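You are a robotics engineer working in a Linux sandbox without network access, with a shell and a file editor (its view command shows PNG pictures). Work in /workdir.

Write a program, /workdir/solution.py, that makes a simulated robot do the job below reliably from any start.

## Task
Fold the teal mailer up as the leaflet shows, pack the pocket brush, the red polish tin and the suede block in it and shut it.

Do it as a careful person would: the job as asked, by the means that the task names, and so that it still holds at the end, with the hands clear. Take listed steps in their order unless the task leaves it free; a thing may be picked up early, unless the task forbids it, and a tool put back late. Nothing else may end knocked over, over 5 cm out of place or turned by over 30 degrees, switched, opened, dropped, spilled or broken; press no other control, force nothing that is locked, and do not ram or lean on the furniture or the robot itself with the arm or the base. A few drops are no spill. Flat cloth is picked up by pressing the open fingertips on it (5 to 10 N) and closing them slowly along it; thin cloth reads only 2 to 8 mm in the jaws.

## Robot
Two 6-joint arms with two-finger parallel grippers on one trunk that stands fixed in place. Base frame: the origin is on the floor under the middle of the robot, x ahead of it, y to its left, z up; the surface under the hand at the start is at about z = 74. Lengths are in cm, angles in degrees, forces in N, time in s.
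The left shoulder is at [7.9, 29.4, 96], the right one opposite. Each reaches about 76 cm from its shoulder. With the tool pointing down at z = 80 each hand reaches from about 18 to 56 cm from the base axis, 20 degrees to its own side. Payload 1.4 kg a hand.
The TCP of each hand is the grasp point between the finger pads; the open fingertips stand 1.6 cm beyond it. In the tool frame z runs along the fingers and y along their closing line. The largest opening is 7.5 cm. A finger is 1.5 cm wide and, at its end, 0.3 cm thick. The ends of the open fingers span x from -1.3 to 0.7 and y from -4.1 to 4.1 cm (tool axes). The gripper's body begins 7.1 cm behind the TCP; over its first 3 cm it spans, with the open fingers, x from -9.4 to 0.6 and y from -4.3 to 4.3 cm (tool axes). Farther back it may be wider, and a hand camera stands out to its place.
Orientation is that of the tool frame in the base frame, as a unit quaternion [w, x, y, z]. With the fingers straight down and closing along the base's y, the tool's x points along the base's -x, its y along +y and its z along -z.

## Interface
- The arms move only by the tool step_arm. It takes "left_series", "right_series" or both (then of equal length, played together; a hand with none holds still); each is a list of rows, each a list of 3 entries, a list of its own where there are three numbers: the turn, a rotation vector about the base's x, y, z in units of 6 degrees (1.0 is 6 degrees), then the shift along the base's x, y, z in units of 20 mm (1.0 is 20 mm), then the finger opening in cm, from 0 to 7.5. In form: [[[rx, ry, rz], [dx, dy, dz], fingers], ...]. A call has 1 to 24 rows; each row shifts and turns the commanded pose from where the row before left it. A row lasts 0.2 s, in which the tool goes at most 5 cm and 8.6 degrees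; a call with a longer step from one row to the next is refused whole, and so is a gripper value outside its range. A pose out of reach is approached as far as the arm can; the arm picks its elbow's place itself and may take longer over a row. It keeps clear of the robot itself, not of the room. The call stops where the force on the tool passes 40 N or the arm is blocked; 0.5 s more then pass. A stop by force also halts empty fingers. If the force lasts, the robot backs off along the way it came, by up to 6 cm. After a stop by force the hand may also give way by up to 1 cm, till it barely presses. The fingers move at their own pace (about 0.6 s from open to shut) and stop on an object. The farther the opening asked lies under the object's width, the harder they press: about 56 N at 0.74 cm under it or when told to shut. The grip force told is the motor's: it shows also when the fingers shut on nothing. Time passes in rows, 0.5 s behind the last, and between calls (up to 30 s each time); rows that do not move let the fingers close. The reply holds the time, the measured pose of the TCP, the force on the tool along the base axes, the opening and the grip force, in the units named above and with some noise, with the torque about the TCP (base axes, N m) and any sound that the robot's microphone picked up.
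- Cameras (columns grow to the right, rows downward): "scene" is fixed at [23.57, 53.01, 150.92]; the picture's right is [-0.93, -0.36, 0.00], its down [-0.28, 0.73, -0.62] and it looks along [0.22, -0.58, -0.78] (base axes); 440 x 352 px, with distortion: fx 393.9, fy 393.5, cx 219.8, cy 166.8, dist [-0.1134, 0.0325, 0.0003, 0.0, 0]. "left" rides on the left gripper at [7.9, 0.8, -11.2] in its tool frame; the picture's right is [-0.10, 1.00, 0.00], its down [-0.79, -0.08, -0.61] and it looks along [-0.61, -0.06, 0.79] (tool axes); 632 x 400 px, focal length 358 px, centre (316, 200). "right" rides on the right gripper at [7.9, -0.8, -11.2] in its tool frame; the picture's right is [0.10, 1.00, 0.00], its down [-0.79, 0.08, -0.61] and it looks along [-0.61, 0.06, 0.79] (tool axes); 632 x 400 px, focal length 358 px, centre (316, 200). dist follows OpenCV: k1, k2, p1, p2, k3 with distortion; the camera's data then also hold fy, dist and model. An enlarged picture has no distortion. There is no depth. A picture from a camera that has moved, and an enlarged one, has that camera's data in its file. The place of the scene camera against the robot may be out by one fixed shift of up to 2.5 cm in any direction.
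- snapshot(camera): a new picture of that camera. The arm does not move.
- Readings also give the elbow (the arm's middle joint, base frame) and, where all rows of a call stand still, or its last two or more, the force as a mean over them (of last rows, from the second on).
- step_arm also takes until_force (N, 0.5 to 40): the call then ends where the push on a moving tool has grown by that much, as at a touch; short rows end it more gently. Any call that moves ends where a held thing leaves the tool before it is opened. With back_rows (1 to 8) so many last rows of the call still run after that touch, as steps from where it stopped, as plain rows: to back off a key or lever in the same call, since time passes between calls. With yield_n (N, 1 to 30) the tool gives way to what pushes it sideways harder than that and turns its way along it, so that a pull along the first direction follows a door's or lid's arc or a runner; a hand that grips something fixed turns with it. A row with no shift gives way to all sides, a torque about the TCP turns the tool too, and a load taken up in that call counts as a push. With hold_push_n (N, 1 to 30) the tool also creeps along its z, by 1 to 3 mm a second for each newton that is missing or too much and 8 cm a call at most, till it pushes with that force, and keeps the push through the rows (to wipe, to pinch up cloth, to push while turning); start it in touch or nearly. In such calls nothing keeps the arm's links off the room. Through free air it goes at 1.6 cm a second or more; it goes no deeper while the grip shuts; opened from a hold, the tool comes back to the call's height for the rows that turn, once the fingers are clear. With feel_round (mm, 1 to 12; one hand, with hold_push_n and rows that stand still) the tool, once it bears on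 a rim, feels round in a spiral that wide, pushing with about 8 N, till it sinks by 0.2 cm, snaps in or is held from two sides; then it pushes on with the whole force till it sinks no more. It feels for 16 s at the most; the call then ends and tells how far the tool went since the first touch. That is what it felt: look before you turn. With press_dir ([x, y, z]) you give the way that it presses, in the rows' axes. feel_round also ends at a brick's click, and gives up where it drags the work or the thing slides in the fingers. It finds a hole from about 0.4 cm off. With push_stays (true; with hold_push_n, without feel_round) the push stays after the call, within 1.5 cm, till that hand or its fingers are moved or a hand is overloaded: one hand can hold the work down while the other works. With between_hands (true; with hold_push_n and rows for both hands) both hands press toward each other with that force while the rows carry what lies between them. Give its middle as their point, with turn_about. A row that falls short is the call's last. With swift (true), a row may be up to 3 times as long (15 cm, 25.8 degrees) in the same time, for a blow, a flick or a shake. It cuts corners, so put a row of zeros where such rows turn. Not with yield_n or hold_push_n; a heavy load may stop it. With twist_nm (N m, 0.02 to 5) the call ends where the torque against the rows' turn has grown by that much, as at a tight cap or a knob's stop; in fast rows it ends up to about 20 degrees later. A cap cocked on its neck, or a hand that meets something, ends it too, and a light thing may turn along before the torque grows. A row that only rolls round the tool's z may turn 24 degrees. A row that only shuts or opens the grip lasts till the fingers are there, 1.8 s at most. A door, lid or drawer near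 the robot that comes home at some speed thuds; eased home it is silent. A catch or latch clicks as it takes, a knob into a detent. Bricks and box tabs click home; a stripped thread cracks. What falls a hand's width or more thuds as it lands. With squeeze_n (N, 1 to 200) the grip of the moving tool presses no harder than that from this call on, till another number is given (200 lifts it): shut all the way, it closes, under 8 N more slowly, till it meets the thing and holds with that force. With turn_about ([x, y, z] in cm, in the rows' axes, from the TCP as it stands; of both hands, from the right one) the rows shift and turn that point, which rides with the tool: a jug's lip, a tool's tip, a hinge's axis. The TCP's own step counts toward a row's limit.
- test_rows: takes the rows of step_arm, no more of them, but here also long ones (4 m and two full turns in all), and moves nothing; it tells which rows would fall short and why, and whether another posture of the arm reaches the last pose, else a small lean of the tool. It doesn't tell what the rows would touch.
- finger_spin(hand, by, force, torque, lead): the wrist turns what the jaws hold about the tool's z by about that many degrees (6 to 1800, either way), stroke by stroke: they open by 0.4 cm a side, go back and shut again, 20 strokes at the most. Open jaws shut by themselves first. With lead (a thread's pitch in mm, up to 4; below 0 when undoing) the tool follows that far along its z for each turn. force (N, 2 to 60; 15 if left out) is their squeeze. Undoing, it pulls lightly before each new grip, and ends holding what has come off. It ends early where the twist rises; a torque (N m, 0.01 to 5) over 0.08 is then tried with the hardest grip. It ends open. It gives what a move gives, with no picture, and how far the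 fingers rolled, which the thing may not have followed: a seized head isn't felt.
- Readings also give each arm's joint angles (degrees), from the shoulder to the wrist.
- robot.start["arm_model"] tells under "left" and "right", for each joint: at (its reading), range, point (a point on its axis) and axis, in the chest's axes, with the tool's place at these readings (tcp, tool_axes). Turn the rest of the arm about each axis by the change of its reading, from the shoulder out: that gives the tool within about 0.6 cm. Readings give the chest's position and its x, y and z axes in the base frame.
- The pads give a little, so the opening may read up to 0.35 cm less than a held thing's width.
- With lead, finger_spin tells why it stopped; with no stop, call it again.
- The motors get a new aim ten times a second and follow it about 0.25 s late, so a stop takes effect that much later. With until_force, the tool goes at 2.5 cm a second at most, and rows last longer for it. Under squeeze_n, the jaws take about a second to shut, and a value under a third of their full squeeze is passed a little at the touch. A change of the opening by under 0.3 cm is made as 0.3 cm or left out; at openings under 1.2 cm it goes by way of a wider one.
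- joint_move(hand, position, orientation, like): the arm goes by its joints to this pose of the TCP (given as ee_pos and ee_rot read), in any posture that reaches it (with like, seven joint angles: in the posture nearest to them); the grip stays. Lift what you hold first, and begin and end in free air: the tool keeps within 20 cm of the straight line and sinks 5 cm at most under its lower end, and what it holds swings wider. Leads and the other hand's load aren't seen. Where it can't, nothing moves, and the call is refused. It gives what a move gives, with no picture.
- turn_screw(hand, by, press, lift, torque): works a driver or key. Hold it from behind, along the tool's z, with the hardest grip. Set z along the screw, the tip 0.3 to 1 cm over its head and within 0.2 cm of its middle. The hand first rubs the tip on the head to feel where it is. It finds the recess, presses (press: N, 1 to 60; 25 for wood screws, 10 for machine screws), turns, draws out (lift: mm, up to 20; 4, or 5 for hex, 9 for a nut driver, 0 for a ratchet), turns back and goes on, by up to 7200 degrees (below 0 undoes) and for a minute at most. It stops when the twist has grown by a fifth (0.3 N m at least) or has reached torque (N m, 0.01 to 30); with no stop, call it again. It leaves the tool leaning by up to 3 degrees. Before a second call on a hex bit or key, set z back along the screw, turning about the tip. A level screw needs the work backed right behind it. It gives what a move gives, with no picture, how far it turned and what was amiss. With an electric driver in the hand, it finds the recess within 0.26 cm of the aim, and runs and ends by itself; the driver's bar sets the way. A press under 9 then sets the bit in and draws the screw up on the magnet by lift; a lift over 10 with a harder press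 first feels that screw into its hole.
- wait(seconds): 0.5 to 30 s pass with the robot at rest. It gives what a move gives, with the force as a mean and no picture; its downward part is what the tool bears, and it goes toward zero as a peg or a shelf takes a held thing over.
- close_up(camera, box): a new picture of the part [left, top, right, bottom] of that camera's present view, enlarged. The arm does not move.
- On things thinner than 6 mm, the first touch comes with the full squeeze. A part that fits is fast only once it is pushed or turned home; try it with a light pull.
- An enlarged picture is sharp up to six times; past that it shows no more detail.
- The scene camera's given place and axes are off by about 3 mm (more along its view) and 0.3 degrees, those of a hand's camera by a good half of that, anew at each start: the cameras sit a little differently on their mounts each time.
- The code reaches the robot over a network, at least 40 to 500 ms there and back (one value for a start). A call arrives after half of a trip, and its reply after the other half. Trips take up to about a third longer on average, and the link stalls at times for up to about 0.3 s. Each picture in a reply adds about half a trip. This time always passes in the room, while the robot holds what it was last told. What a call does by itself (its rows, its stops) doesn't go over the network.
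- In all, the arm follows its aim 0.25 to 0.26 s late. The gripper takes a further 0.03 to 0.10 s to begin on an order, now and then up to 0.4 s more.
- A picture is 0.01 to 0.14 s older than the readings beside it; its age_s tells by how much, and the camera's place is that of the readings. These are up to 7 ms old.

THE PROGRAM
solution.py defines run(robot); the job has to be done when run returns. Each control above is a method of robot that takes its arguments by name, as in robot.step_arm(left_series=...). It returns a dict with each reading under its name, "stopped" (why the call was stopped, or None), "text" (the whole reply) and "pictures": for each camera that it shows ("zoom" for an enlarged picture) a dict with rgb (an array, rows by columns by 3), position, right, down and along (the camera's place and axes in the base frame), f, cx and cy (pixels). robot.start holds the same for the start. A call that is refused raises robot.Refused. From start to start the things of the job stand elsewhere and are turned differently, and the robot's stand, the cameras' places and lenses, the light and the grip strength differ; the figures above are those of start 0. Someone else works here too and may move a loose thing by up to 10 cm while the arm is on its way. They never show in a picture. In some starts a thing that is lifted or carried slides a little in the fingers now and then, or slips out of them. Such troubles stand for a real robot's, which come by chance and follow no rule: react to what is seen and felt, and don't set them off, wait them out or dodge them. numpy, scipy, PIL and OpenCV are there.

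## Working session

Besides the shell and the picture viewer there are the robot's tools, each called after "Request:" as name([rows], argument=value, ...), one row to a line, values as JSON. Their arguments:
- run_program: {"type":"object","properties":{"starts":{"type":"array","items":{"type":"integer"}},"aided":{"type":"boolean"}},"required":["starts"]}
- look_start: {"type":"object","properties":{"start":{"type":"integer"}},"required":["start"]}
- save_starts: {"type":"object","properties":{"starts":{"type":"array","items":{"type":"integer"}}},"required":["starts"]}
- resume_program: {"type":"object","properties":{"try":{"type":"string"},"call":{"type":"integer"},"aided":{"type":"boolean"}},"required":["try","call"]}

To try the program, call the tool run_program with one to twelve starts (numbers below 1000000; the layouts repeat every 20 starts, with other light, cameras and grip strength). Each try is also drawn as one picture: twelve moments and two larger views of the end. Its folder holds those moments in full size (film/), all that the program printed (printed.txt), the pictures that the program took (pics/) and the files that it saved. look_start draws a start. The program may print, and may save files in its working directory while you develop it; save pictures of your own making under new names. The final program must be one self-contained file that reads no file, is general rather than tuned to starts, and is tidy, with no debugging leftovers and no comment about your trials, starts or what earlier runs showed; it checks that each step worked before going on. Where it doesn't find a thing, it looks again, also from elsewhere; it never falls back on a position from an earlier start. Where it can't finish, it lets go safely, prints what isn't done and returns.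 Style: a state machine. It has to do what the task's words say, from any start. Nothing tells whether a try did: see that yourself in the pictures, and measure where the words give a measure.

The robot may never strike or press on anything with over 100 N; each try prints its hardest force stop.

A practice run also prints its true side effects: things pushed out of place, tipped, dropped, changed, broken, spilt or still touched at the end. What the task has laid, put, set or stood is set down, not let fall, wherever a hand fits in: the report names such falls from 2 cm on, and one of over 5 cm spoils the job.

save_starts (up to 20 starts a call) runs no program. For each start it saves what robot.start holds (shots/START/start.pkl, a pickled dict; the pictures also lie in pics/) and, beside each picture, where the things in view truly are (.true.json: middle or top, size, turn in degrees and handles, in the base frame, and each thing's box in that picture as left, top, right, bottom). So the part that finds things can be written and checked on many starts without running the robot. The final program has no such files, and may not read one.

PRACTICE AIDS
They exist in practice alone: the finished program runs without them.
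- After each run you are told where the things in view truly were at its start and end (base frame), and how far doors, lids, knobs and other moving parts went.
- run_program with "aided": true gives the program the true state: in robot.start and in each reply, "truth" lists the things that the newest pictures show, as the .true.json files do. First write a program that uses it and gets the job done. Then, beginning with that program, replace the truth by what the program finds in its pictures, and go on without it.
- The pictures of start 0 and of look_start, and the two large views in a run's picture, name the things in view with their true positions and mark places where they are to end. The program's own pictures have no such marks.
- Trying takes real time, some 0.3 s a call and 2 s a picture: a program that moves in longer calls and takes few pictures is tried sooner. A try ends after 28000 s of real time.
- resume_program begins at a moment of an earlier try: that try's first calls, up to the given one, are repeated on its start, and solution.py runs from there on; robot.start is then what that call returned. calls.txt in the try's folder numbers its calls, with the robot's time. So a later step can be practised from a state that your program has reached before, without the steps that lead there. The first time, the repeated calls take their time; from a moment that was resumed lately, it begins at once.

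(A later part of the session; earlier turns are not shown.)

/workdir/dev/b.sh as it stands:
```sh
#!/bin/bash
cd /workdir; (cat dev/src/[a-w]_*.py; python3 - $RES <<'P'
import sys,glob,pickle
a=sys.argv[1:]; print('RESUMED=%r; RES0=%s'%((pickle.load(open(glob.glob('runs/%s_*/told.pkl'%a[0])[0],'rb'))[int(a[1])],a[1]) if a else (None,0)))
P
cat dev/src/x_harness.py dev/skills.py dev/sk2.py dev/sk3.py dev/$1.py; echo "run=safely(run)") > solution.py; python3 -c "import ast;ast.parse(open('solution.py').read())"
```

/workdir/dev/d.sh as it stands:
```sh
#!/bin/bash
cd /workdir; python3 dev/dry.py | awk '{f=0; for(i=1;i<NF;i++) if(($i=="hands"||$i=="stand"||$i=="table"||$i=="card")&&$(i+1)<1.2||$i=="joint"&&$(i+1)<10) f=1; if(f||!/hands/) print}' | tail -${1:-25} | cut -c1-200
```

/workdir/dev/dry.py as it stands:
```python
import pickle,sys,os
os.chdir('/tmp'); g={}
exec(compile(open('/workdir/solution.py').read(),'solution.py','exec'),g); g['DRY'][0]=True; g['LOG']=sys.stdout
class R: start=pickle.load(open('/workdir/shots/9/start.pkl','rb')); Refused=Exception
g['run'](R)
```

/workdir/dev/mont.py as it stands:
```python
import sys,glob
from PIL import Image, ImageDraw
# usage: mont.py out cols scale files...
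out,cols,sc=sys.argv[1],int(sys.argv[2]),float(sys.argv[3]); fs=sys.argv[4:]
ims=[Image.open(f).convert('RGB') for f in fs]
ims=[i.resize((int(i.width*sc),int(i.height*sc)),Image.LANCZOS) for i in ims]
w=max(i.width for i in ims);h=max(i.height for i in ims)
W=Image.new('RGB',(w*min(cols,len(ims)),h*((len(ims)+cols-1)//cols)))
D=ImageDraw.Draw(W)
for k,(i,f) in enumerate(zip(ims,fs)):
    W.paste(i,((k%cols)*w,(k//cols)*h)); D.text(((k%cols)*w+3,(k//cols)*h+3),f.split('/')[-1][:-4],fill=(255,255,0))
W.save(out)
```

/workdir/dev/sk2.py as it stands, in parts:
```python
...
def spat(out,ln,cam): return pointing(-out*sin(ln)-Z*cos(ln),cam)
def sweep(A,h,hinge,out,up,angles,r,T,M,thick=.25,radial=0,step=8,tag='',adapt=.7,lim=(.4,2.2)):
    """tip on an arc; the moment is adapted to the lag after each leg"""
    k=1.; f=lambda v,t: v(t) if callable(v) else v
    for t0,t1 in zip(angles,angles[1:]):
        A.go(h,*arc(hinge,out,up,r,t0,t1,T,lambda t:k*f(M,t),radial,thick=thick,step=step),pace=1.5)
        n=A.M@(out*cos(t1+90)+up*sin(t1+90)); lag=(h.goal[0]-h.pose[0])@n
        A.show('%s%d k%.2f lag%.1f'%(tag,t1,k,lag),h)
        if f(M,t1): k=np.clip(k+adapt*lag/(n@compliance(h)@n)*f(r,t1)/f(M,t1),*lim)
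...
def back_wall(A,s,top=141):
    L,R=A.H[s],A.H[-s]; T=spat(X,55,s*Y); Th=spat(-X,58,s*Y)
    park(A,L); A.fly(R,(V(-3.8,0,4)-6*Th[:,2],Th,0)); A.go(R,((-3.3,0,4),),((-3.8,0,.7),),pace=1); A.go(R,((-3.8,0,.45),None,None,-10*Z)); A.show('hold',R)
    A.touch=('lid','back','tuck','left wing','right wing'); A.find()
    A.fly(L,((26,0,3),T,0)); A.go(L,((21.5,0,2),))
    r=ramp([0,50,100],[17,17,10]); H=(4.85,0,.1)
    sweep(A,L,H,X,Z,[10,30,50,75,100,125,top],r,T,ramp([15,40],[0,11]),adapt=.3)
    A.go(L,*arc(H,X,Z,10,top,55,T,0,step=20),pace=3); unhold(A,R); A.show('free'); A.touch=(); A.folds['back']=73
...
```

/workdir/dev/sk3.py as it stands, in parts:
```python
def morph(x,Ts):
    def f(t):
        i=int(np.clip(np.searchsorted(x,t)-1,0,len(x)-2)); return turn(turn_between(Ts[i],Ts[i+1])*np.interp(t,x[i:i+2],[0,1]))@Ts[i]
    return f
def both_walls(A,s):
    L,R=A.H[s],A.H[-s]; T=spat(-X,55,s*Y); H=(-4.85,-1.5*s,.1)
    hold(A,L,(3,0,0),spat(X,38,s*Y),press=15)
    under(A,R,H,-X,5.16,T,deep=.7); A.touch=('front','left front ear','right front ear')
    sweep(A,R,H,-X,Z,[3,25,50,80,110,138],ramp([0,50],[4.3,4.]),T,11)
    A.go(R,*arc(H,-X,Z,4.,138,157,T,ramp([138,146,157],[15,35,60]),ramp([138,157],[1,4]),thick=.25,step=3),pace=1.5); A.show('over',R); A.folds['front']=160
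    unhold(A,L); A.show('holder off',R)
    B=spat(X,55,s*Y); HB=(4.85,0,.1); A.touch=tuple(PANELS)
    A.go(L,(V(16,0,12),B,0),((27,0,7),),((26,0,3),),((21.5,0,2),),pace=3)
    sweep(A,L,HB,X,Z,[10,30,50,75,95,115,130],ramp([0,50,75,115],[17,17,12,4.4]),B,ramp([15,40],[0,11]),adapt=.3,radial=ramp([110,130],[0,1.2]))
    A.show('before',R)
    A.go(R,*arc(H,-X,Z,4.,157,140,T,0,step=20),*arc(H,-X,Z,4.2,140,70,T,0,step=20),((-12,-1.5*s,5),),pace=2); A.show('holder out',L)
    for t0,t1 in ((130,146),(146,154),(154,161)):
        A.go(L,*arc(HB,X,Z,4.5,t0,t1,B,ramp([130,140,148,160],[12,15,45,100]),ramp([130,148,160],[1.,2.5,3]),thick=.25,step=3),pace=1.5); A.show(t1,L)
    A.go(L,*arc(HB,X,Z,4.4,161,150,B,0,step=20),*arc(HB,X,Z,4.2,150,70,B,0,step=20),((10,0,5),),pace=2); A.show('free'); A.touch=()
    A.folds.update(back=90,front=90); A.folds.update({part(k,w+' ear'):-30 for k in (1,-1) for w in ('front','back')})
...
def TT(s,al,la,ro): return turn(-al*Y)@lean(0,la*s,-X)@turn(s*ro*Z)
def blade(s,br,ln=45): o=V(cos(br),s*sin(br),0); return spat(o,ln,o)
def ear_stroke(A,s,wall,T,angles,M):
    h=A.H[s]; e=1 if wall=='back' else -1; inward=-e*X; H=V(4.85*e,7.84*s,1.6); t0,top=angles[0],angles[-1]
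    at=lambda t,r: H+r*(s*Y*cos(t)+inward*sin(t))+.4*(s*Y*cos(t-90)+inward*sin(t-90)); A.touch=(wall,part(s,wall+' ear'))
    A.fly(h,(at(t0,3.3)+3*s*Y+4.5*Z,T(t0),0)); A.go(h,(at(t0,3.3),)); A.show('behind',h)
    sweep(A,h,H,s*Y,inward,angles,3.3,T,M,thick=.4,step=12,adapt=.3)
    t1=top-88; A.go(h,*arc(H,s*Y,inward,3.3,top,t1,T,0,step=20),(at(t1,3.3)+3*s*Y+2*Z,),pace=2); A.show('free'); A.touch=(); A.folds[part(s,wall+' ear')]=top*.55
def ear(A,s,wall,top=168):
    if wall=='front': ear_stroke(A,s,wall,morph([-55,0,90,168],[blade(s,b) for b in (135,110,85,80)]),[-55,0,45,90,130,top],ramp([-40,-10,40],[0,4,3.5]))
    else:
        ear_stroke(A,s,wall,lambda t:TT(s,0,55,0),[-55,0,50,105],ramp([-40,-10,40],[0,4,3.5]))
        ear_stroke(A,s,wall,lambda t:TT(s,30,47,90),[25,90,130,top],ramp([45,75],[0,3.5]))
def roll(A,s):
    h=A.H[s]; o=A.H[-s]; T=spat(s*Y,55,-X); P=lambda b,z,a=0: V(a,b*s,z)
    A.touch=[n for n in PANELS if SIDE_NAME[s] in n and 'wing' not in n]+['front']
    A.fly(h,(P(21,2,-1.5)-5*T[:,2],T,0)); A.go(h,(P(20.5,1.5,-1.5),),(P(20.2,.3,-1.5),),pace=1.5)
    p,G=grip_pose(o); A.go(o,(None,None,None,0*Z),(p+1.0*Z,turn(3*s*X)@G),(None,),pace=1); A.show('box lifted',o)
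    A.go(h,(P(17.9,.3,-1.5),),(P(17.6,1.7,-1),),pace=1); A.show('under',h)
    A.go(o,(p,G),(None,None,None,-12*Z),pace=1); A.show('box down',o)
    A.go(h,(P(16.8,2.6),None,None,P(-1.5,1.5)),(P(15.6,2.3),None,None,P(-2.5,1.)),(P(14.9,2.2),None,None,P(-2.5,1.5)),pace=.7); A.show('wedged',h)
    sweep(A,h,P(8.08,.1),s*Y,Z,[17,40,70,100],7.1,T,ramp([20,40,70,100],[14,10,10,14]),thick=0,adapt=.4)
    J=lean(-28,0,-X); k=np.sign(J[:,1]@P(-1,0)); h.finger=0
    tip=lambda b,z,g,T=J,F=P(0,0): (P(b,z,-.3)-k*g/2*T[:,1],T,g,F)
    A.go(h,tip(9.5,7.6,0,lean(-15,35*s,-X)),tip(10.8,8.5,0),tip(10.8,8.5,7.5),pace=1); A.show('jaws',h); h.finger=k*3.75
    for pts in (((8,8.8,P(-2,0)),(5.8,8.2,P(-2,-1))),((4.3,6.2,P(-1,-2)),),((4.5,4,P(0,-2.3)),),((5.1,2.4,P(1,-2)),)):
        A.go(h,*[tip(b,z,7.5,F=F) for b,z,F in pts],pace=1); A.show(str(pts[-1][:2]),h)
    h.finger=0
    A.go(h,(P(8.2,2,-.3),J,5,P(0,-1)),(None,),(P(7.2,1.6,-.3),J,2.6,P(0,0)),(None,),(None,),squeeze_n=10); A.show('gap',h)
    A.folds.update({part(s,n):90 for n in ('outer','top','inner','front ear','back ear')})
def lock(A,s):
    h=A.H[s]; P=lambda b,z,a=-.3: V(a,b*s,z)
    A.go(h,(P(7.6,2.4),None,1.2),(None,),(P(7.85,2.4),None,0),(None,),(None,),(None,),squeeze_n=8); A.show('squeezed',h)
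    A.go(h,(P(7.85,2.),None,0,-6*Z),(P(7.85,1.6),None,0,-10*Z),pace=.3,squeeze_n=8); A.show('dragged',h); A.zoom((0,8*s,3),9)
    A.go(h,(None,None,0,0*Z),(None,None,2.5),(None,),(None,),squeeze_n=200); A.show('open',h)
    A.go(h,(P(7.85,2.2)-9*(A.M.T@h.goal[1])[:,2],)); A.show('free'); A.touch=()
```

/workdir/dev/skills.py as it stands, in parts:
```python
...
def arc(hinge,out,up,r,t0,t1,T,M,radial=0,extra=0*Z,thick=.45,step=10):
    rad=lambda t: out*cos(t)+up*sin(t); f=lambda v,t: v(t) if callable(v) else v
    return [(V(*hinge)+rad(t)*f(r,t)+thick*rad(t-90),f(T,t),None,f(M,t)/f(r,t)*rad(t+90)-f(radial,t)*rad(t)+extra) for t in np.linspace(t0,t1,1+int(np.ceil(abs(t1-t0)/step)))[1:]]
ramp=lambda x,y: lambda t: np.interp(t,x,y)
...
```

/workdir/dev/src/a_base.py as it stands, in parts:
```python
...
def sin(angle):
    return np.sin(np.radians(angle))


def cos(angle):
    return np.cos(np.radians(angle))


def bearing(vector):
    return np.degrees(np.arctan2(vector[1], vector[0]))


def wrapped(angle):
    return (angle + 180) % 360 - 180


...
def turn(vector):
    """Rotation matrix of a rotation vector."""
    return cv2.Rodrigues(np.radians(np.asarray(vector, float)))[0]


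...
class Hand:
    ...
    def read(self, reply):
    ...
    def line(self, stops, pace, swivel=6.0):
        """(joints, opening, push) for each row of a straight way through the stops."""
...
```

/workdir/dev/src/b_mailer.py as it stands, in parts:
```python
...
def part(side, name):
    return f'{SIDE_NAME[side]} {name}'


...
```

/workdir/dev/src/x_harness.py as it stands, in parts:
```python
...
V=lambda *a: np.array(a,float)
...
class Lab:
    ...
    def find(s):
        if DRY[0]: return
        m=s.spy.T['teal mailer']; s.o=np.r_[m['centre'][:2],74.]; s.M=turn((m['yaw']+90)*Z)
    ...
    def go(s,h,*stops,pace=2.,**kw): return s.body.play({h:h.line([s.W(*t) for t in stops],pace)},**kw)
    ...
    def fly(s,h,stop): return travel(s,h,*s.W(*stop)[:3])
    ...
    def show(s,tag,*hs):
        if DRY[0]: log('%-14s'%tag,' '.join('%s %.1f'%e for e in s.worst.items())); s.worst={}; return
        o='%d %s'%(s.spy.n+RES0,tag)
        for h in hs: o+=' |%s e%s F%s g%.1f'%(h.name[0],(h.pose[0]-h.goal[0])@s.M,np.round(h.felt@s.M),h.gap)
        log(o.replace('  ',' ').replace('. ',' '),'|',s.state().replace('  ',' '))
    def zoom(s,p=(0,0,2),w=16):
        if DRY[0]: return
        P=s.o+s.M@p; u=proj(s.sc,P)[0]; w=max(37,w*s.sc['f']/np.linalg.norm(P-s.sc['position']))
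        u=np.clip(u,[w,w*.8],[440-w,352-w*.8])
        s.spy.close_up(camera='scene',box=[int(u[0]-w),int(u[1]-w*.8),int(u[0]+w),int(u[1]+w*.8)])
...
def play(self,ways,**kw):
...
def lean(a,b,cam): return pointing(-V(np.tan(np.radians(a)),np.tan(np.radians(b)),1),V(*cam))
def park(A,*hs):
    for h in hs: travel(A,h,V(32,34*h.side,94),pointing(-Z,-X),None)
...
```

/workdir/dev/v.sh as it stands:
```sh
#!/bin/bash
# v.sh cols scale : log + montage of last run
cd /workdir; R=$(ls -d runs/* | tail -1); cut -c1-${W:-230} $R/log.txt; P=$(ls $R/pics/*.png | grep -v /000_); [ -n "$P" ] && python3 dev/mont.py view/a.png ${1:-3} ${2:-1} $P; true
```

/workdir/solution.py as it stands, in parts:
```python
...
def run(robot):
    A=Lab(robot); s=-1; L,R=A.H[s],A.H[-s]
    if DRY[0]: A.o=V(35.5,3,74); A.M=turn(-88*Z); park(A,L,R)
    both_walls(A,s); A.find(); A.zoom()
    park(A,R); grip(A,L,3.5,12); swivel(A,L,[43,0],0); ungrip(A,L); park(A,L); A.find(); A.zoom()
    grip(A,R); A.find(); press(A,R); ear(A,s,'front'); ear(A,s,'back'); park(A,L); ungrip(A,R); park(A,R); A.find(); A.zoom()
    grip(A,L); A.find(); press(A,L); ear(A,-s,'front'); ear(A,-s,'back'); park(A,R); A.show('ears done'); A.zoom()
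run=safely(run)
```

```bash
cd /workdir; python3 - <<'E'
s=open('dev/sk3.py').read()
a=s.index('def both_walls'); b=s.index('def TT(')
s=s[:a]+'''def back_wall(A,s,mid=139,top=165):
    L,R=A.H[s],A.H[-s]; T=spat(X,55,s*Y); Th=spat(-X,60,s*Y)
    park(A,L); A.fly(R,(V(-3.8,0,4)-6*Th[:,2],Th,0)); A.go(R,((-3.3,0,4),),((-3.8,0,.7),),pace=1); A.go(R,((-3.8,0,.45),None,None,-10*Z)); A.show('hold',R)
    A.touch=('lid','back','tuck','left wing','right wing'); A.find()
    A.fly(L,((26,0,3),T,0)); A.go(L,((21.5,0,2),))
    r=ramp([0,50,75,115],[17,17,12,4.5]); H=(4.85,0,.1)
    sweep(A,L,H,X,Z,[10,30,50,75,95,115,mid],r,T,ramp([15,40],[0,11]),adapt=.3,lim=(.8,2))
    A.go(L,(None,None,None,V(-1.5,0,-3.)))
    A.go(R,(None,None,None,0*Z),((-4.8,0,1.2),),(V(-4.8,0,1.2)-12*Th[:,2],)); A.show('holder out',L)
    for t0,t1 in ((mid,150),(150,158),(158,top)):
        A.go(L,*arc(H,X,Z,4.5,t0,t1,T,ramp([135,142,150,160],[12,18,50,90]),ramp([135,148,160],[1.2,3.5,4]),thick=.25,step=4),pace=1.5); A.show(t1,L)
    A.go(L,*arc(H,X,Z,4.4,top,150,T,0,step=20),*arc(H,X,Z,4.2,150,70,T,0,step=20),((10,0,5),),pace=2); A.show('free'); A.touch=(); A.folds.update({'back':95,'left back ear':-42,'right back ear':-42})
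def on_front(w,r,b): return V(-4.85-r*cos(w),b,.08+r*sin(w))
def carry_to(A,h,p,T,goal,head,F=0*Z):
    tw=wrapped(head-bearing(A.M[:,0])); d=np.r_[goal,74]-A.o
    A.body.play({h:h.line([(A.o+d*k+turn(tw*k*Z)@A.M@p,turn(tw*k*Z)@A.M@T,None,F) for k in np.linspace(0,1,7)[1:]],2,7.5)}); A.show('swung',h)
    if DRY[0]: A.o=np.r_[goal,74.]; A.M=turn(head*Z)
    A.find(); A.show('at %s %.0f'%(A.o[:2],bearing(A.M[:,0])))
def raise_front(A,s):
    h=A.H[-s]; T=lambda w: spat(-X,90-w,s*Y); b=-3*s; n=V(sin(29),0,cos(29)); g=2.5; h.finger=0; A.touch=('front','left front ear','right front ear')
    low_=lambda a,z: V(a,b,z)+g/2*n
    A.fly(h,(low_(-11.5,2)-4*T(29)[:,2],T(29),g)); A.go(h,(low_(-11.5,1.2),),(low_(-11.3,0.05),),pace=1); A.go(h,(low_(-8.9,.05),),pace=.6); A.show('under',h)
    A.go(h,(on_front(20,3.8,b)+.5*n,None,1.2),(on_front(29,3.7,b),None,0),(None,),(None,),(None,),squeeze_n=40); A.show('pinched',h)
    for w0,w1 in ((29,60),(60,103)):
        A.go(h,*[(on_front(w,3.7,b),T(w),None,-3*Z) for w in np.linspace(w0,w1,6)[1:]]); A.show(w1,h)
    A.go(h,(on_front(90,3.7,b),T(90),None,0*Z)); A.find()
    carry_to(A,h,on_front(90,3.7,b),T(90),[43,0],15*s)
    A.go(h,(on_front(70,3.7,b),T(70)),(on_front(60,3.7,b),T(60),3),(None,),(None,),(on_front(60,10,b),),squeeze_n=200); A.show('let go'); A.touch=(); A.folds['front']=52
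def grip_pose(h,w=90): return on_front(w,1.1,5.6*h.side),turn((w-90)*Y)@lean(0,20*h.side,h.side*Y)
def tilt_front(A,h,w0,w1,F=12): A.go(h,*[(*grip_pose(h,w),None,-F*Z) for w in np.linspace(w0,w1,5)[1:]],(None,)); A.folds['front']=w1; A.show('front %d'%w1,h)
def grip(A,h,w=90):
    p,T=grip_pose(h,w); h.finger=0; A.touch=('front','left front ear','right front ear')
    A.fly(h,(p-8*T[:,2],T,4)); A.go(h,(p+.3*Z,))
    A.go(h,(p,None,2),(p,None,0),(None,),(None,),(None,),squeeze_n=25); A.show('pinched',h)
def ungrip(A,h,w=90):
    p,T=grip_pose(h,w); A.go(h,(None,None,None,0*Z),(None,None,2),(p+.3*Z,None,3),(None,),(p-8*T[:,2],),squeeze_n=200); A.show('ungripped'); A.touch=()
'''+s[b:]
a=s.index('def ear_stroke'); b=s.index('def roll(')
s=s[:a]+'''def ear_stroke(A,s,wall,T,angles,M):
    h=A.H[s]; e=1 if wall=='back' else -1; inward=-e*X; H=V(4.85*e,7.84*s,1.6); t0,top=angles[0],angles[-1]
    at=lambda t,r: H+r*(s*Y*cos(t)+inward*sin(t))+.4*(s*Y*cos(t-90)+inward*sin(t-90)); A.touch=(wall,part(s,wall+' ear'))
    A.fly(h,(at(t0,3.3)+5*s*Y+3*Z,T(t0),0)); A.go(h,(at(t0,3.3),)); A.show('behind',h)
    sweep(A,h,H,s*Y,inward,angles,3.3,T,M,thick=.4,step=12,adapt=.3)
    t1=top*.5-15; A.go(h,*arc(H,s*Y,inward,3.3,top,t1,T,0,step=20),(at(t1,3.3)+3*s*Y+2*Z,),pace=2); A.show('free'); A.touch=(); A.folds[part(s,wall+' ear')]=top*.5
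def ear(A,s,wall,top=150):
    if wall=='front': ear_stroke(A,s,wall,morph([-55,0,90,168],[blade(s,b) for b in (100,100,85,80)]),[-30,45,90,top],ramp([-10,10,40],[0,4,3.5]))
    else:
        ear_stroke(A,s,wall,lambda t:TT(s,0,55,0),[-80,0,50,105],ramp([-50,-20,40],[0,4,3.5]))
        ear_stroke(A,s,wall,lambda t:TT(s,30,47,90),[20,90,top],ramp([45,75],[0,3.5]))
'''+s[b:]
open('dev/sk3.py','w').write(s)
E
cat > dev/x14.py <<'E'
def run(robot):
    A=Lab(robot); s=-1; L,R=A.H[s],A.H[-s]
    if DRY[0]: A.o=V(35.5,3,74); A.M=turn(-88*Z); park(A,L,R)
    back_wall(A,s); A.find(); park(A,L); raise_front(A,s); park(A,R); A.find(); A.zoom()
    grip(A,L,58); tilt_front(A,L,58,90,0); A.find(); carry_to(A,L,*grip_pose(L),[43,0],0); tilt_front(A,L,90,90)
    ear(A,-s,'front'); ear(A,-s,'back'); park(A,R); A.show('ears done'); A.zoom()
E
dev/b.sh x14; dev/d.sh 50
```

```text
hold           hands 15.9 stand 6.4 table 1.1 card 99.0 joint 14.0 lead -3.9
holder out     hands 5.8 stand 6.2 table 1.1 card 99.0 joint 24.1 lead -2.9
103            hands 28.7 stand 9.8 table 9.2 card 0.7 joint 19.4 lead -1.0
swung          hands 25.1 stand 10.4 table 11.1 card -2.1 joint 9.2 lead -0.5
at [43.  0.] -15 
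let go         hands 25.5 stand 8.1 table 8.6 card -0.0 joint 4.0 lead -0.0
swung          hands 29.1 stand 14.8 table 8.7 card 0.1 joint 62.7 lead -0.0
at [43.  0.] 0 
front 90       hands 30.7 stand 16.4 table 8.7 card 1.0 joint 62.7 lead -4.3
90 k1.00 lag0.0 hands 7.1 stand 18.9 table 2.6 card 0.4 joint 40.2 lead -0.6
150 k1.00 lag0.0 hands 3.9 stand 18.8 table 2.6 card 0.3 joint 40.2 lead -0.7
free           hands 4.8 stand 19.1 table 2.6 card 0.3 joint 40.0 lead -0.0
105 k1.00 lag0.0 hands 11.9 stand 16.1 table 3.1 card 0.7 joint 29.5 lead -0.4
90 k1.00 lag0.0 hands 7.6 stand 13.5 table 1.7 card 0.5 joint 44.2 lead -0.5
150 k1.00 lag0.0 hands 4.6 stand 13.4 table 1.7 card 0.1 joint 44.7 lead -0.8
free           hands 5.3 stand 13.4 table 1.7 card 0.1 joint 43.5 lead -0.0
```

```bash
cd /workdir; RES="048 31" dev/b.sh x14; echo ok
```

```text
ok
```

Request:
resume_program(try="048_start9", call=31, aided=true)

```text
start 9: the program ran to its end; ended at 204 s after 56 calls; force stops 0; side effects: care box front is still touched; picture: runs/056_start9/film.png
truly, at the start (base frame, cm): teal mailer middle [41.1, -4.5, 74.1], turned -112.0 degrees; pocket brush middle [53.4, 19.4, 75.0], turned -10.0 degrees; teal mailer inside top [41.5, -4.6, 74.2], turned -112.0 degrees; red polish tin middle [65.1, -39.6, 74.9], turned 12.0 degrees; suede block middle [43.8, -28.6, 74.9], turned 52.0 degrees; teal mailer front wall middle [34.3, -1.7, 74.1], turned to 0.0 degrees (shut 90.0, open 0.0); teal mailer right inner wall middle [34.9, -19.5, 74.1], turned to -0.0 degrees (shut 90.0, open 0.0); teal mailer left front ear middle [38.2, 7.5, 74.1], turned to -0.0 degrees (shut 90.0, open 0.0); teal mailer right wall top middle [36.0, -17.0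, 74.1], turned to -0.0 degrees (shut 90.0, open 0.0); teal mailer right outer wall middle [37.0, -14.4, 74.1], turned to -0.0 degrees (shut 90.0, open 0.0); teal mailer right front ear middle [30.6, -10.9, 74.1], turned to -0.0 degrees (shut 90.0, open 0.0); teal mailer right back ear middle [44.1, -16.4, 74.1], turned to 0.0 degrees (shut 90.0, open 0.0); teal mailer left outer wall middle [45.2, 5.4, 74.1], turned to -0.0 degrees (shut 90.0, open 0.0); teal mailer left wall top middle [46.3, 8.0, 74.1], turned to -0.0 degrees (shut 90.0, open 0.0); teal mailer right lid wing middle [51.4, -18.6, 74.1], turned to 0.0 degrees (shut 90.0, open 0.0); teal mailer left inner wall middle [47.3, 10.6, 74.1], turned to -0.0 degrees (shut 90.0, open 0.0)
truly, at the end (base frame, cm): teal mailer middle [43.3, -0.2, 74.1], turned -91.0 degrees; pocket brush middle [53.4, 20.0, 75.0], turned -16.0 degrees; teal mailer inside top [43.7, -0.2, 74.2], turned -91.0 degrees; red polish tin middle [65.1, -39.6, 74.9], turned 12.0 degrees; suede block middle [43.8, -28.6, 74.9], turned 52.0 degrees; teal mailer right front ear middle [38.3, -10.1, 76.5], turned to 0.0 degrees (shut 90.0, open 0.0); teal mailer front wall middle [38.4, -0.1, 76.7], turned to 89.2 degrees (shut 90.0, open 0.0); teal mailer right outer wall middle [43.2, -10.9, 74.1], turned to 0.4 degrees (shut 90.0, open 0.0); teal mailer right wall top middle [43.1, -13.7, 74.1], turned to -0.0 degrees (shut 90.0, open 0.0); teal mailer right back ear middle [49.2, -10.0, 76.4], turned to -25.8 degrees (shut 90.0, open 0.0); teal mailer back wall middle [48.4, -0.2, 76.7], turned to 83.3 degrees (shut 90.0, open 0.0); teal mailer right inner wall middle [43.1, -16.5, 74.2], turned to -0.0 degrees (shut 90.0, open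 0.0); teal mailer right lid wing middle [48.7, -9.4, 84.1], turned to 0.1 degrees (shut 90.0, open 0.0); teal mailer lid middle [48.8, -0.3, 84.0], turned to 6.4 degrees (shut 90.0, open 0.0); teal mailer left front ear middle [40.4, 8.6, 76.6], turned to 64.3 degrees (shut 90.0, open 0.0); teal mailer left back ear middle [46.5, 8.1, 76.8], turned to 77.3 degrees (shut 90.0, open 0.0)
truly, parts that move: teal mailer front wall turns from 90 (shut) to 0 (open) degrees: 0 at the start, 0 to 101.3 on the way, 89.2 at the end; teal mailer right inner wall turns from 90 (shut) to 0 (open) degrees: -0 at the start, -0 to -0 on the way, -0 at the end; teal mailer left front ear turns from 90 (shut) to 0 (open) degrees: -0 at the start, -0 to 160 on the way, 64.3 at the end; teal mailer right wall top turns from 90 (shut) to 0 (open) degrees: -0 at the start, -0 to -0 on the way, -0 at the end; teal mailer right outer wall turns from 90 (shut) to 0 (open) degrees: -0 at the start, -0 to 0.4 on the way, 0.4 at the end; teal mailer right front ear turns from 90 (shut) to 0 (open) degrees: -0 at the start, -0 to -0 on the way, 0 at the end; teal mailer right back ear turns from 90 (shut) to 0 (open) degrees: 0 at the start, -38.3 to 0.1 on the way, -25.8 at the end; teal mailer left outer wall turns from 90 (shut) to 0 (open) degrees: -0 at the start, -0 to 0.7 on the way, 0.4 at the end
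```

```bash
cd /workdir; W=170 dev/v.sh 3 1
```

```text
36 hold |l e[-0.1 -0.1 -0.2] F[-1 -0 -9.] g0.0 | M [-0.2 0.  0.1] y0 t0 BW=15 FW=12
39 30 k1.00 lag-0.0 |r e[-0.1 -0.1 -0 ] F[-1 -0 1.] g0.0 | M [0. 0. 0.1] y0 t0 BW=28 FW=12 L=5
40 50 k0.97 lag0.0 |r e[-0  0 -0.1] F[-2 0 0.] g0.0 | M [0. 0. 0.1] y0 t0 BW=43 FW=12 L=10 TF=2
41 75 k1.01 lag-0.1 |r e[-0.1 -0.1 -0 ] F[-2 0 -1.] g0.0 | M [0. 0. 0.1] y0 t0 BW=65 FW=12 L=17
42 95 k0.88 lag0.1 |r e[ 0.1 -0.4 -0.2] F[-3 1 -1.] g0.0 | M [0. 0. 0.1] y0 t0 BW=88 FW=12 L=13
43 115 k0.97 lag-0.1 |r e[-0.1 -0.1 0 ] F[-3 0 -2.] g0.0 | M [0. 0. 0.1] y0 t0 BW=112 FW=12 L=7
44 139 k0.85 lag-0.1 |r e[-0.1 -0.1 -0.1] F[-3 1 -2.] g0.0 | M [0. 0. 0.1] y0 t0 BW=137 FW=12 L=7
46 holder out |r e[-0.1 -0.2 -0.2] F[-2 1 -3.] g0.0 | M [-0.1 0.  0.1] y0 t0 BW=138 FW=12 L=7
47 150 |r e[ 0.2 -0.2 -0.5] F[ -4  1 -11.] g0.0 | M [-0.1 0.  0.1] y0 t0 BW=147 FW=12 LBE=-9 L=7 RBE=-9
48 158 |r e[ 0.3 -0.3 -0.5] F[ -6  1 -18.] g0.0 | M [-0.1 0.  0.1] y0 t0 BW=153 FW=12 LBE=-23 L=7 RBE=-23
49 165 |r e[ 0.4 -0.3 -0.5] F[ -5  1 -21.] g0.0 | M [-0.1 0.  0.1] y0 t0 BW=159 FW=12 LBE=-38 L=7 RBE=-38
50 free | M [-0.6 0.  0.1] y3 t0 BW=94 FW=12 LBE=-26 L=7 RBE=-26
54 under |l e[-0.3 0.3 0.4] F[ 4 -0 -3.] g2.5 | M [0. 0. 0.1] y0 t0 BW=94 FW=12 LBE=-26 L=7
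55 pinched |l e[ 0.1 -0.2 0.4] F[ 1 -0 -2.] g0.1 | M [ 0.6 -0.3 0.2] y1 t2 BW=89 FW=25 LBE=-26 L=6
56 60 |l e[ 0.2 -0.1 0.2] F[-1 -0 -4.] g0.1 | M [ 0.7 -0.4 0.1] y1 t0 BW=89 FW=58 LBE=-26 L=6
57 103 |l e[ 0.2 -0.2 0.2] F[-1 0 -3.] g0.1 | M [ 0.6 -0.4 0.1] y0 t0 BW=89 FW=101 LBE=-26 L=6
59 swung |l e[0.6 0.1 0.3] F[-1 -0 1.] g0.1 | M [4.8 7.7 0.2] y70 t1 BW=89 FW=88 LBE=-26 L=6
59 at [43.2 -1.1] -15 | M [0. 0. 0.2] y0 t1 BW=89 FW=88 LBE=-26 L=6
60 let go | M [ 0.5 -0.5 0.1] y0 t0 BW=89 FW=50 LBE=-26 L=6
65 pinched |r e[0.2 0.4 0.3] F[ 3 2 -5.] g0.1 | M [0.3 0.2 0.1] y0 t0 BW=88 FW=57 L=6 RBE=-26
66 front 90 |r e[0.2 0.3 0.2] F[-1 -0 -0.] g0.1 | M [0.2 0.1 0.1] y0 t0 BW=88 FW=89 L=6 RBE=-26
67 swung |r e[0.1 0.1 0.2] F[-1 -0 1.] g0.1 | M [-0.9 1.2 0.1] y14 t0 BW=88 FW=89 L=6 RBE=-26
67 at [43.2 -0.2] -1 | M [0. 0. 0.1] y0 t0 BW=88 FW=89 L=6 RBE=-26
68 front 90 |r e[-0  0.1 -0 ] F[ 0 -0 -12.] g0.1 | M [0. 0. 0.1] y0 t0 BW=88 FW=89 L=6 RBE=-26
70 behind |l e[-0.3 0.1 -0.4] F[ 1 -1 -3.] g0.0 | M [0. 0. 0.1] y0 t0 BW=88 FW=89 RBE=-26
71 45 k1.00 lag0.1 |l e[-0.4 -0.3 -0.1] F[0 0 1.] g0.0 | M [0.1 0. 0.1] y0 t0 BW=88 FW=89 LBE=-26 LFE=50 RBE=-26
72 90 k1.06 lag-0.3 |l e[-0.2 -0.3 -0 ] F[-1 -0 1.] g0.0 | M [0.1 0. 0.1] y0 t0 BW=88 FW=89 LBE=-26 LFE=102 RBE=-26
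73 150 k0.85 lag-0.5 |l e[-0.4 -0.2 -0.2] F[-1 0 0.] g0.0 | M [0.1 0. 0.1] y0 t0 BW=88 FW=89 LBE=-26 LFE=160 RBE=-26
74 free | M [0.1 0. 0.1] y0 t0 BW=88 FW=89 LBE=-26 LFE=83 RBE=-26
76 behind |l e[ 0 -0.1 0 ] F[-1 -0 -1.] g0.0 | M [0.1 0. 0.1] y0 t0 BW=88 FW=89 LBE=-26 LFE=83 RBE=-26
77 0 k1.00 lag-0.3 |l e[-0.3 -0.1 -0.2] F[-0 1 1.] g0.0 | M [0.1 0. 0.1] y0 t0 BW=88 FW=89 LBE=18 LFE=83 RBE=-26
78 50 k0.83 lag-0.4 |l e[-0.3 -0.2 -0.2] F[-1 -0 0.] g0.0 | M [0.1 0. 0.1] y0 t0 BW=88 FW=89 LBE=61 LFE=83 RBE=-26
79 105 k0.60 lag-0.1 |l e[-0.3 -0.2 -0.2] F[-0 0 -0.] g0.0 | M [0.1 0. 0.1] y0 t0 BW=88 FW=89 LBE=109 LFE=83 RBE=-26
80 free | M [0.1 0. 0.1] y0 t0 BW=88 FW=89 LBE=54 LFE=83 RBE=-26
82 behind |l e[-0 -0.2 -0.1] F[ 2 -1 -2.] g0.0 | M [0.1 0. 0.1] y0 t0 BW=88 FW=89 LBE=54 LFE=83 RBE=-26
83 90 k1.00 lag-0.5 |l e[-0.3 -0.5 0.2] F[-1 1 1.] g0.0 | M [0.1 0. 0.1] y0 t0 BW=88 FW=89 LBE=102 LFE=83 RBE=-26
84 150 k0.69 lag-0.2 |l e[ 0.2 -0 -0.1] F[ 2 -2 -2.] g0.0 | M [0.1 0. 0.1] y0 t0 BW=83 FW=89 LBE=150 LFE=83 L=6
85 free | M [0.1 0. 0.1] y0 t0 BW=83 FW=89 LBE=77 LFE=64 RBE=-26
86 ears done | M [0.1 0. 0.1] y0 t0 BW=83 FW=89 LBE=77 LFE=64 L=6 RBE=-26
```

```bash
cd /workdir; python3 - <<'E'
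s=open('dev/sk3.py').read()
s=s.replace("""A.go(o,(p,G),(None,None,None,-12*Z),pace=1); A.show('box down',o)""","""A.go(o,(p,G),(None,None,None,-12*Z),pace=1); A.show('box down',o); tilt_front(A,o,90,70)""")
s=s.replace("""    J=lean(-28,0,-X); k=np.sign""","""    tilt_front(A,o,70,92); J=lean(-28,0,-X); k=np.sign""")
open('dev/sk3.py','w').write(s)
E
cat > dev/x14.py <<'E'
def run(robot):
    A=Lab(robot); s=1; A.folds.update({'front':90,'back':85,'left front ear':70,'left back ear':77,'right back ear':-26})
    if DRY[0]: A.o=V(43,0,74); A.M=np.eye(3); park(A,A.L); grip(A,A.R)
    roll(A,s); A.zoom((0,8*s,3),9); lock(A,s); park(A,A.L); A.show('end'); A.zoom((0,8*s,3),9)
E
dev/b.sh x14; dev/d.sh 50; tail -3 runs/056_start9/calls.txt;  RES="056 86" dev/b.sh x14
```

```text
box lifted     hands 22.2 stand 12.9 table 1.8 card 0.7 joint 15.1 lead -0.0
box down       hands 19.6 stand 16.4 table 8.7 card 0.7 joint 62.7 lead -4.3
front 70       hands 19.7 stand 10.1 table 7.4 card 0.7 joint 45.9 lead -6.2
100 k1.00 lag0.0 hands 10.0 stand 14.6 table 8.6 card 0.4 joint 29.6 lead -0.6
front 92       hands 8.0 stand 12.0 table 7.9 card 0.7 joint 51.0 lead -5.7
jaws           hands 5.6 stand 9.1 table 9.6 card 0.6 joint 36.1 lead -0.4
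gap            hands 1.1 stand 8.9 table 7.2 card 1.8 joint 67.0 lead -0.5
85 199.0 s step_arm
86 203.6 s step_arm
87 203.9 s close_up
```

Request:
resume_program(try="056_start9", call=86, aided=true)

```text
start 9: the program ran to its end; ended at 249 s after 26 calls; force stops 0; side effects: care box front is still touched; picture: runs/057_start9/film.png
truly, at the start (base frame, cm): teal mailer middle [41.1, -4.5, 74.1], turned -112.0 degrees; pocket brush middle [53.4, 19.4, 75.0], turned -10.0 degrees; teal mailer inside top [41.5, -4.6, 74.2], turned -112.0 degrees; red polish tin middle [65.1, -39.6, 74.9], turned 12.0 degrees; suede block middle [43.8, -28.6, 74.9], turned 52.0 degrees; teal mailer front wall middle [34.3, -1.7, 74.1], turned to 0.0 degrees (shut 90.0, open 0.0); teal mailer right inner wall middle [34.9, -19.5, 74.1], turned to -0.0 degrees (shut 90.0, open 0.0); teal mailer left front ear middle [38.2, 7.5, 74.1], turned to -0.0 degrees (shut 90.0, open 0.0); teal mailer right wall top middle [36.0, -17.0, 74.1], turned to -0.0 degrees (shut 90.0, open 0.0); teal mailer right outer wall middle [37.0, -14.4, 74.1], turned to -0.0 degrees (shut 90.0, open 0.0); teal mailer right front ear middle [30.6, -10.9, 74.1], turned to -0.0 degrees (shut 90.0, open 0.0); teal mailer right back ear middle [44.1, -16.4, 74.1], turned to 0.0 degrees (shut 90.0, open 0.0); teal mailer left outer wall middle [45.2, 5.4, 74.1], turned to -0.0 degrees (shut 90.0, open 0.0); teal mailer left wall top middle [46.3, 8.0, 74.1], turned to -0.0 degrees (shut 90.0, open 0.0); teal mailer right lid wing middle [51.4, -18.6, 74.1], turned to 0.0 degrees (shut 90.0, open 0.0); teal mailer left inner wall middle [47.3, 10.6, 74.1], turned to -0.0 degrees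 (shut 90.0, open 0.0)
truly, at the end (base frame, cm): teal mailer middle [43.5, -0.7, 74.1], turned -92.0 degrees; pocket brush middle [53.4, 20.0, 75.0], turned -16.0 degrees; teal mailer inside top [43.9, -0.7, 74.2], turned -92.0 degrees; red polish tin middle [65.1, -39.6, 74.9], turned 12.0 degrees; suede block middle [43.8, -28.6, 74.9], turned 52.0 degrees; teal mailer right front ear middle [38.4, -10.4, 76.5], turned to 0.0 degrees (shut 90.0, open 0.0); teal mailer front wall middle [38.7, -0.5, 76.7], turned to 91.8 degrees (shut 90.0, open 0.0); teal mailer right outer wall middle [43.1, -11.4, 74.1], turned to 0.8 degrees (shut 90.0, open 0.0); teal mailer right wall top middle [43.1, -14.2, 74.2], turned to 0.2 degrees (shut 90.0, open 0.0); teal mailer right back ear middle [49.2, -10.6, 76.4], turned to -25.0 degrees (shut 90.0, open 0.0); teal mailer back wall middle [48.7, -0.8, 76.7], turned to 81.4 degrees (shut 90.0, open 0.0); teal mailer right inner wall middle [43.0, -17.0, 74.2], turned to 0.1 degrees (shut 90.0, open 0.0); teal mailer right lid wing middle [49.1, -10.0, 84.1], turned to 0.1 degrees (shut 90.0, open 0.0); teal mailer left front ear middle [41.0, 7.3, 76.5], turned to 88.3 degrees (shut 90.0, open 0.0); teal mailer lid middle [49.3, -0.9, 84.0], turned to 5.7 degrees (shut 90.0, open 0.0); teal mailer left inner wall middle [43.8, 8.5, 79.8], turned to 62.7 degrees (shut 90.0, open 0.0)
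truly, parts that move: teal mailer front wall turns from 90 (shut) to 0 (open) degrees: 0 at the start, 0 to 101.3 on the way, 91.8 at the end; teal mailer right inner wall turns from 90 (shut) to 0 (open) degrees: -0 at the start, -0 to 0.1 on the way, 0.1 at the end; teal mailer left front ear turns from 90 (shut) to 0 (open) degrees: -0 at the start, -0 to 160 on the way, 88.3 at the end; teal mailer right wall top turns from 90 (shut) to 0 (open) degrees: -0 at the start, -0 to 0.2 on the way, 0.2 at the end; teal mailer right outer wall turns from 90 (shut) to 0 (open) degrees: -0 at the start, -0 to 1.8 on the way, 0.8 at the end; teal mailer right front ear turns from 90 (shut) to 0 (open) degrees: -0 at the start, -0 to -0 on the way, 0 at the end; teal mailer right back ear turns from 90 (shut) to 0 (open) degrees: 0 at the start, -38.3 to 0.1 on the way, -25 at the end; teal mailer left outer wall turns from 90 (shut) to 0 (open) degrees: -0 at the start, -0 to 91.9 on the way, 50.6 at the end
```

```bash
cd /workdir; W=170 dev/v.sh 3 1
```

```text
90 box lifted |r e[ 0.1 -0 -0.1] F[-0 0 1.] g0.1 | M [ 0. -0.1 0.7] y0 t3 BW=84 FW=88 LFE=64 RBE=-26 ROW=2
91 under |l e[-0.1 0.2 -0.3] F[-1 -1 0.] g0.0 | M [ 0. -0.3 0.6] y0 t3 BW=84 FW=88 LBE=77 LFE=64 LIW=2 LOW=4 LWT=2 RBE=-25 ROW=2
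92 box down |r e[-0.2 -0 -0 ] F[ 0  0 -13.] g0.1 | M [ 0. -0.3 0.1] y0 t0 BW=84 FW=90 LBE=77 LFE=64 LIW=5 LOW=6 LWT=6 RBE=-25
93 front 70 |r e[-0.3 0.1 0 ] F[ 1  0 -12.] g0.1 | M [ 0. -0.3 0.1] y0 t0 BW=84 FW=70 LBE=77 LFE=64 LIW=5 LOW=6 LWT=6 RBE=-25
94 wedged |l e[-0.1 -0.9 0.8] F[ 0 -1 1.] g0.0 | M [ 0.1 -0.4 0.1] y0 t0 FW=70 LBE=77 LFE=64 LIW=10 LOW=24 LWT=10 RBE=-25
95 40 k1.00 lag-0.6 |l e[-0.2 -0.5 0.4] F[-0 -0 0.] g0.0 | M [ 0.1 -0.4 0.1] y0 t0 FW=70 LBE=78 LFE=66 LIW=4 LOW=42 LWT=6 RBE=-25
96 70 k0.68 lag-0.3 |l e[-0.2 -0.3 0 ] F[-1 -0 -0.] g0.0 | M [ 0.1 -0.4 0.1] y0 t0 FW=70 LBE=85 LFE=81 LIW=4 LOW=70 LWT=5 RBE=-25
97 100 k0.48 lag0.5 |l e[ 0.2 0.6 -0.2] F[-1 -4 -3.] g0.0 | M [ 0.1 -0.5 0.1] y-1 t0 BW=81 FW=69 LBE=100 LFE=94 LIW=4 LOW=92 LWT=7 L=6
98 front 92 |r e[-0.1 -0.2 -0 ] F[ -0  0 -11.] g0.1 | M [ 0.2 -0.5 0.1] y-1 t0 FW=91 LBE=91 LFE=92 LIW=7 LOW=91 LWT=10 L=6 RBE=-25
99 jaws |l e[-0 -0.1 -0 ] F[ 1 -0 -1.] g7.5 | M [ 0.2 -0.5 0.1] y-1 t0 BW=81 FW=92 LBE=86 LFE=89 LIW=4 LOW=76 LWT=4 RBE=-25
100 (5.8, 8.2) |l e[-0 -0.3 -0.3] F[-0 -1 -0.] g7.5 | M [ 0.2 -0.5 0.1] y-1 t0 BW=81 FW=92 LBE=90 LFE=90 LIW=13 LOW=90 LWT=36 RBE=-25
101 (4.3, 6.2) |l e[-0.1 0.2 -0.4] F[-0 -1 -1.] g7.5 | M [ 0.2 -0.5 0.1] y-1 t0 BW=81 FW=92 LBE=90 LFE=90 LIW=26 LOW=90 LWT=66 RBE=-25
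102 (4.5, 4) |l e[-0.2 0.1 -0.7] F[-0 0 -2.] g7.5 | M [ 0.2 -0.5 0.1] y-1 t0 BW=81 FW=92 LBE=90 LFE=90 LIW=64 LOW=90 LWT=67 RBE=-25
103 (5.1, 2.4) |l e[-0.6 0.3 -0.8] F[-0 1 -1.] g7.5 | M [ 0.2 -0.5 0.1] y-1 t0 BW=81 FW=92 LBE=90 LFE=90 LIW=86 LOW=90 LWT=68 RBE=-25
104 gap |l e[ 0 -0.1 -0.2] F[-1 1 2.] g5.4 | M [ 0.2 -0.5 0.1] y-1 t0 BW=81 FW=92 LBE=89 LFE=89 LIW=85 LOW=88 LWT=60 RBE=-25
106 squeezed |l e[ 0.1 -0.6 0 ] F[-0 1 1.] g1.7 | M [ 0.2 -0.5 0.1] y-1 t0 BW=81 FW=92 LBE=89 LFE=89 LIW=101 LOW=89 LWT=62 RBE=-25
107 dragged |l e[ 0 -0 -0.1] F[ 1 -0 -14.] g0.6 | M [ 0.2 -0.5 0.1] y-1 t0 BW=81 FW=92 LBE=90 LFE=90 LIW=112 LOW=90 LWT=68 RBE=-25
109 open |l e[ 0.1 -0.2 -0.2] F[ 1 -0 -3.] g2.4 | M [ 0.2 -0.5 0.1] y-1 t0 BW=81 FW=92 LBE=89 LFE=89 LIW=106 LOW=89 LWT=62 RBE=-25
110 free | M [ 0.2 -0.5 0.1] y-1 t0 BW=81 FW=92 LFE=88 LIW=63 LOW=51 LWT=38 RBE=-25
111 end | M [ 0.2 -0.5 0.1] y-1 t0 BW=81 FW=92 LBE=80 LFE=88 LIW=63 L=6 RBE=-25
```

View /workdir/view/a.png

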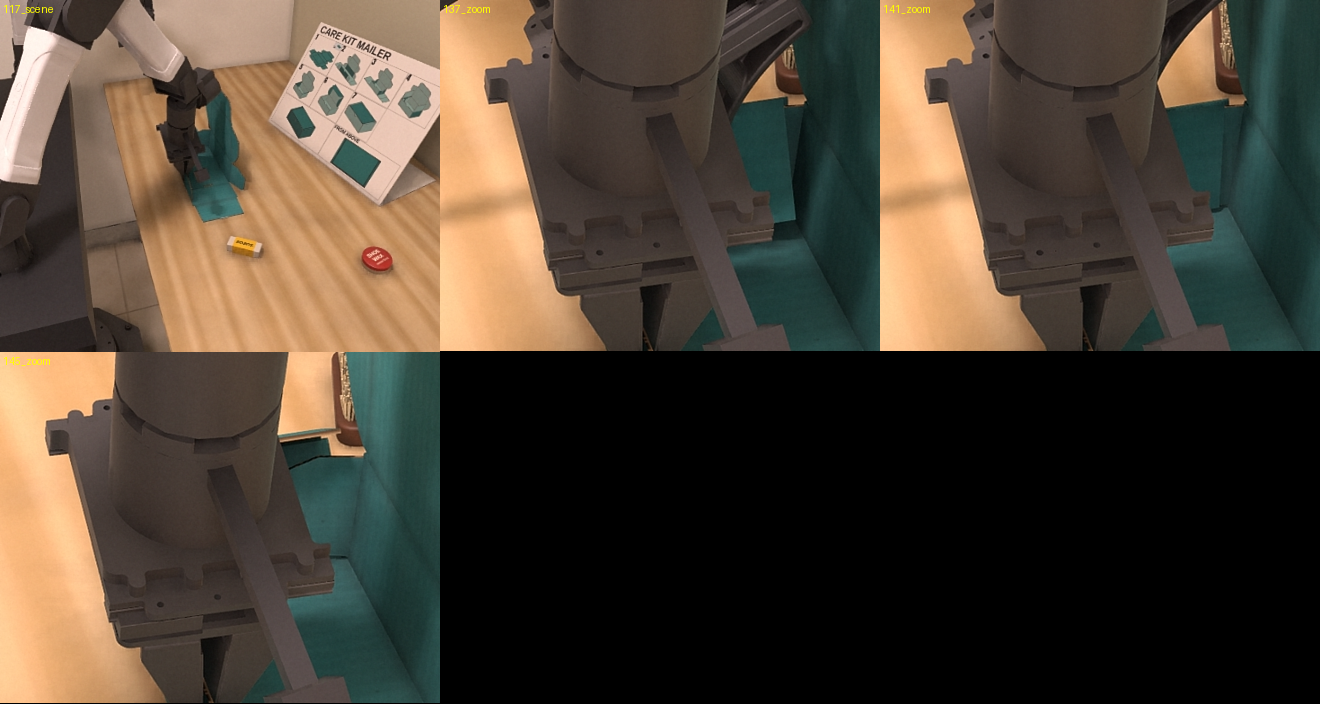

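```bash
cd /workdir; cat >> dev/sk3.py <<'E'
def erect_back(A,s,to=96):
    h=A.H[s]; T=TT(s,-6,52,0); A.touch=('back','lid',part(s,'wing'),part(s,'back ear'))
    A.fly(h,(V(7.5,13*s,6),T,0)); A.go(h,((7.2,5.5*s,3.6),))
    A.go(h,((4.85+.7+3.6*cos(to),5.5*s,3.6),None,None,-1.5*X),(None,),pace=.6); A.show('erect',h)
    A.go(h,((7.2,5.5*s,3.6),None,None,0*Z),((7.5,15*s,7),)); A.show('free'); A.touch=()
E
sed -i 's/\[17,40,70,100\],7.1,T,ramp(\[20,40,70,100\],\[14,10,10,14\])/[17,40,70,90],7.1,T,ramp([20,40,70,100],[14,10,10,10])/' dev/sk3.py
cat > dev/x14.py <<'E'
def run(robot):
    A=Lab(robot); s=1; A.folds.update({'front':90,'back':85,'left front ear':70,'left back ear':77,'right back ear':-26})
    if DRY[0]: A.o=V(43,0,74); A.M=np.eye(3); park(A,A.L); grip(A,A.R)
    erect_back(A,s); roll(A,s); lock(A,s); park(A,A.L); A.show('end')
E
dev/b.sh x14; dev/d.sh 50 | head -3; RES="056 86" dev/b.sh x14
```

```text
box lifted     hands 19.9 stand 13.1 table 1.8 card 0.7 joint 14.8 lead -0.0
box down       hands 19.6 stand 16.4 table 8.7 card 0.7 joint 62.7 lead -4.3
front 70       hands 19.7 stand 10.1 table 7.4 card 0.7 joint 45.9 lead -6.2
```

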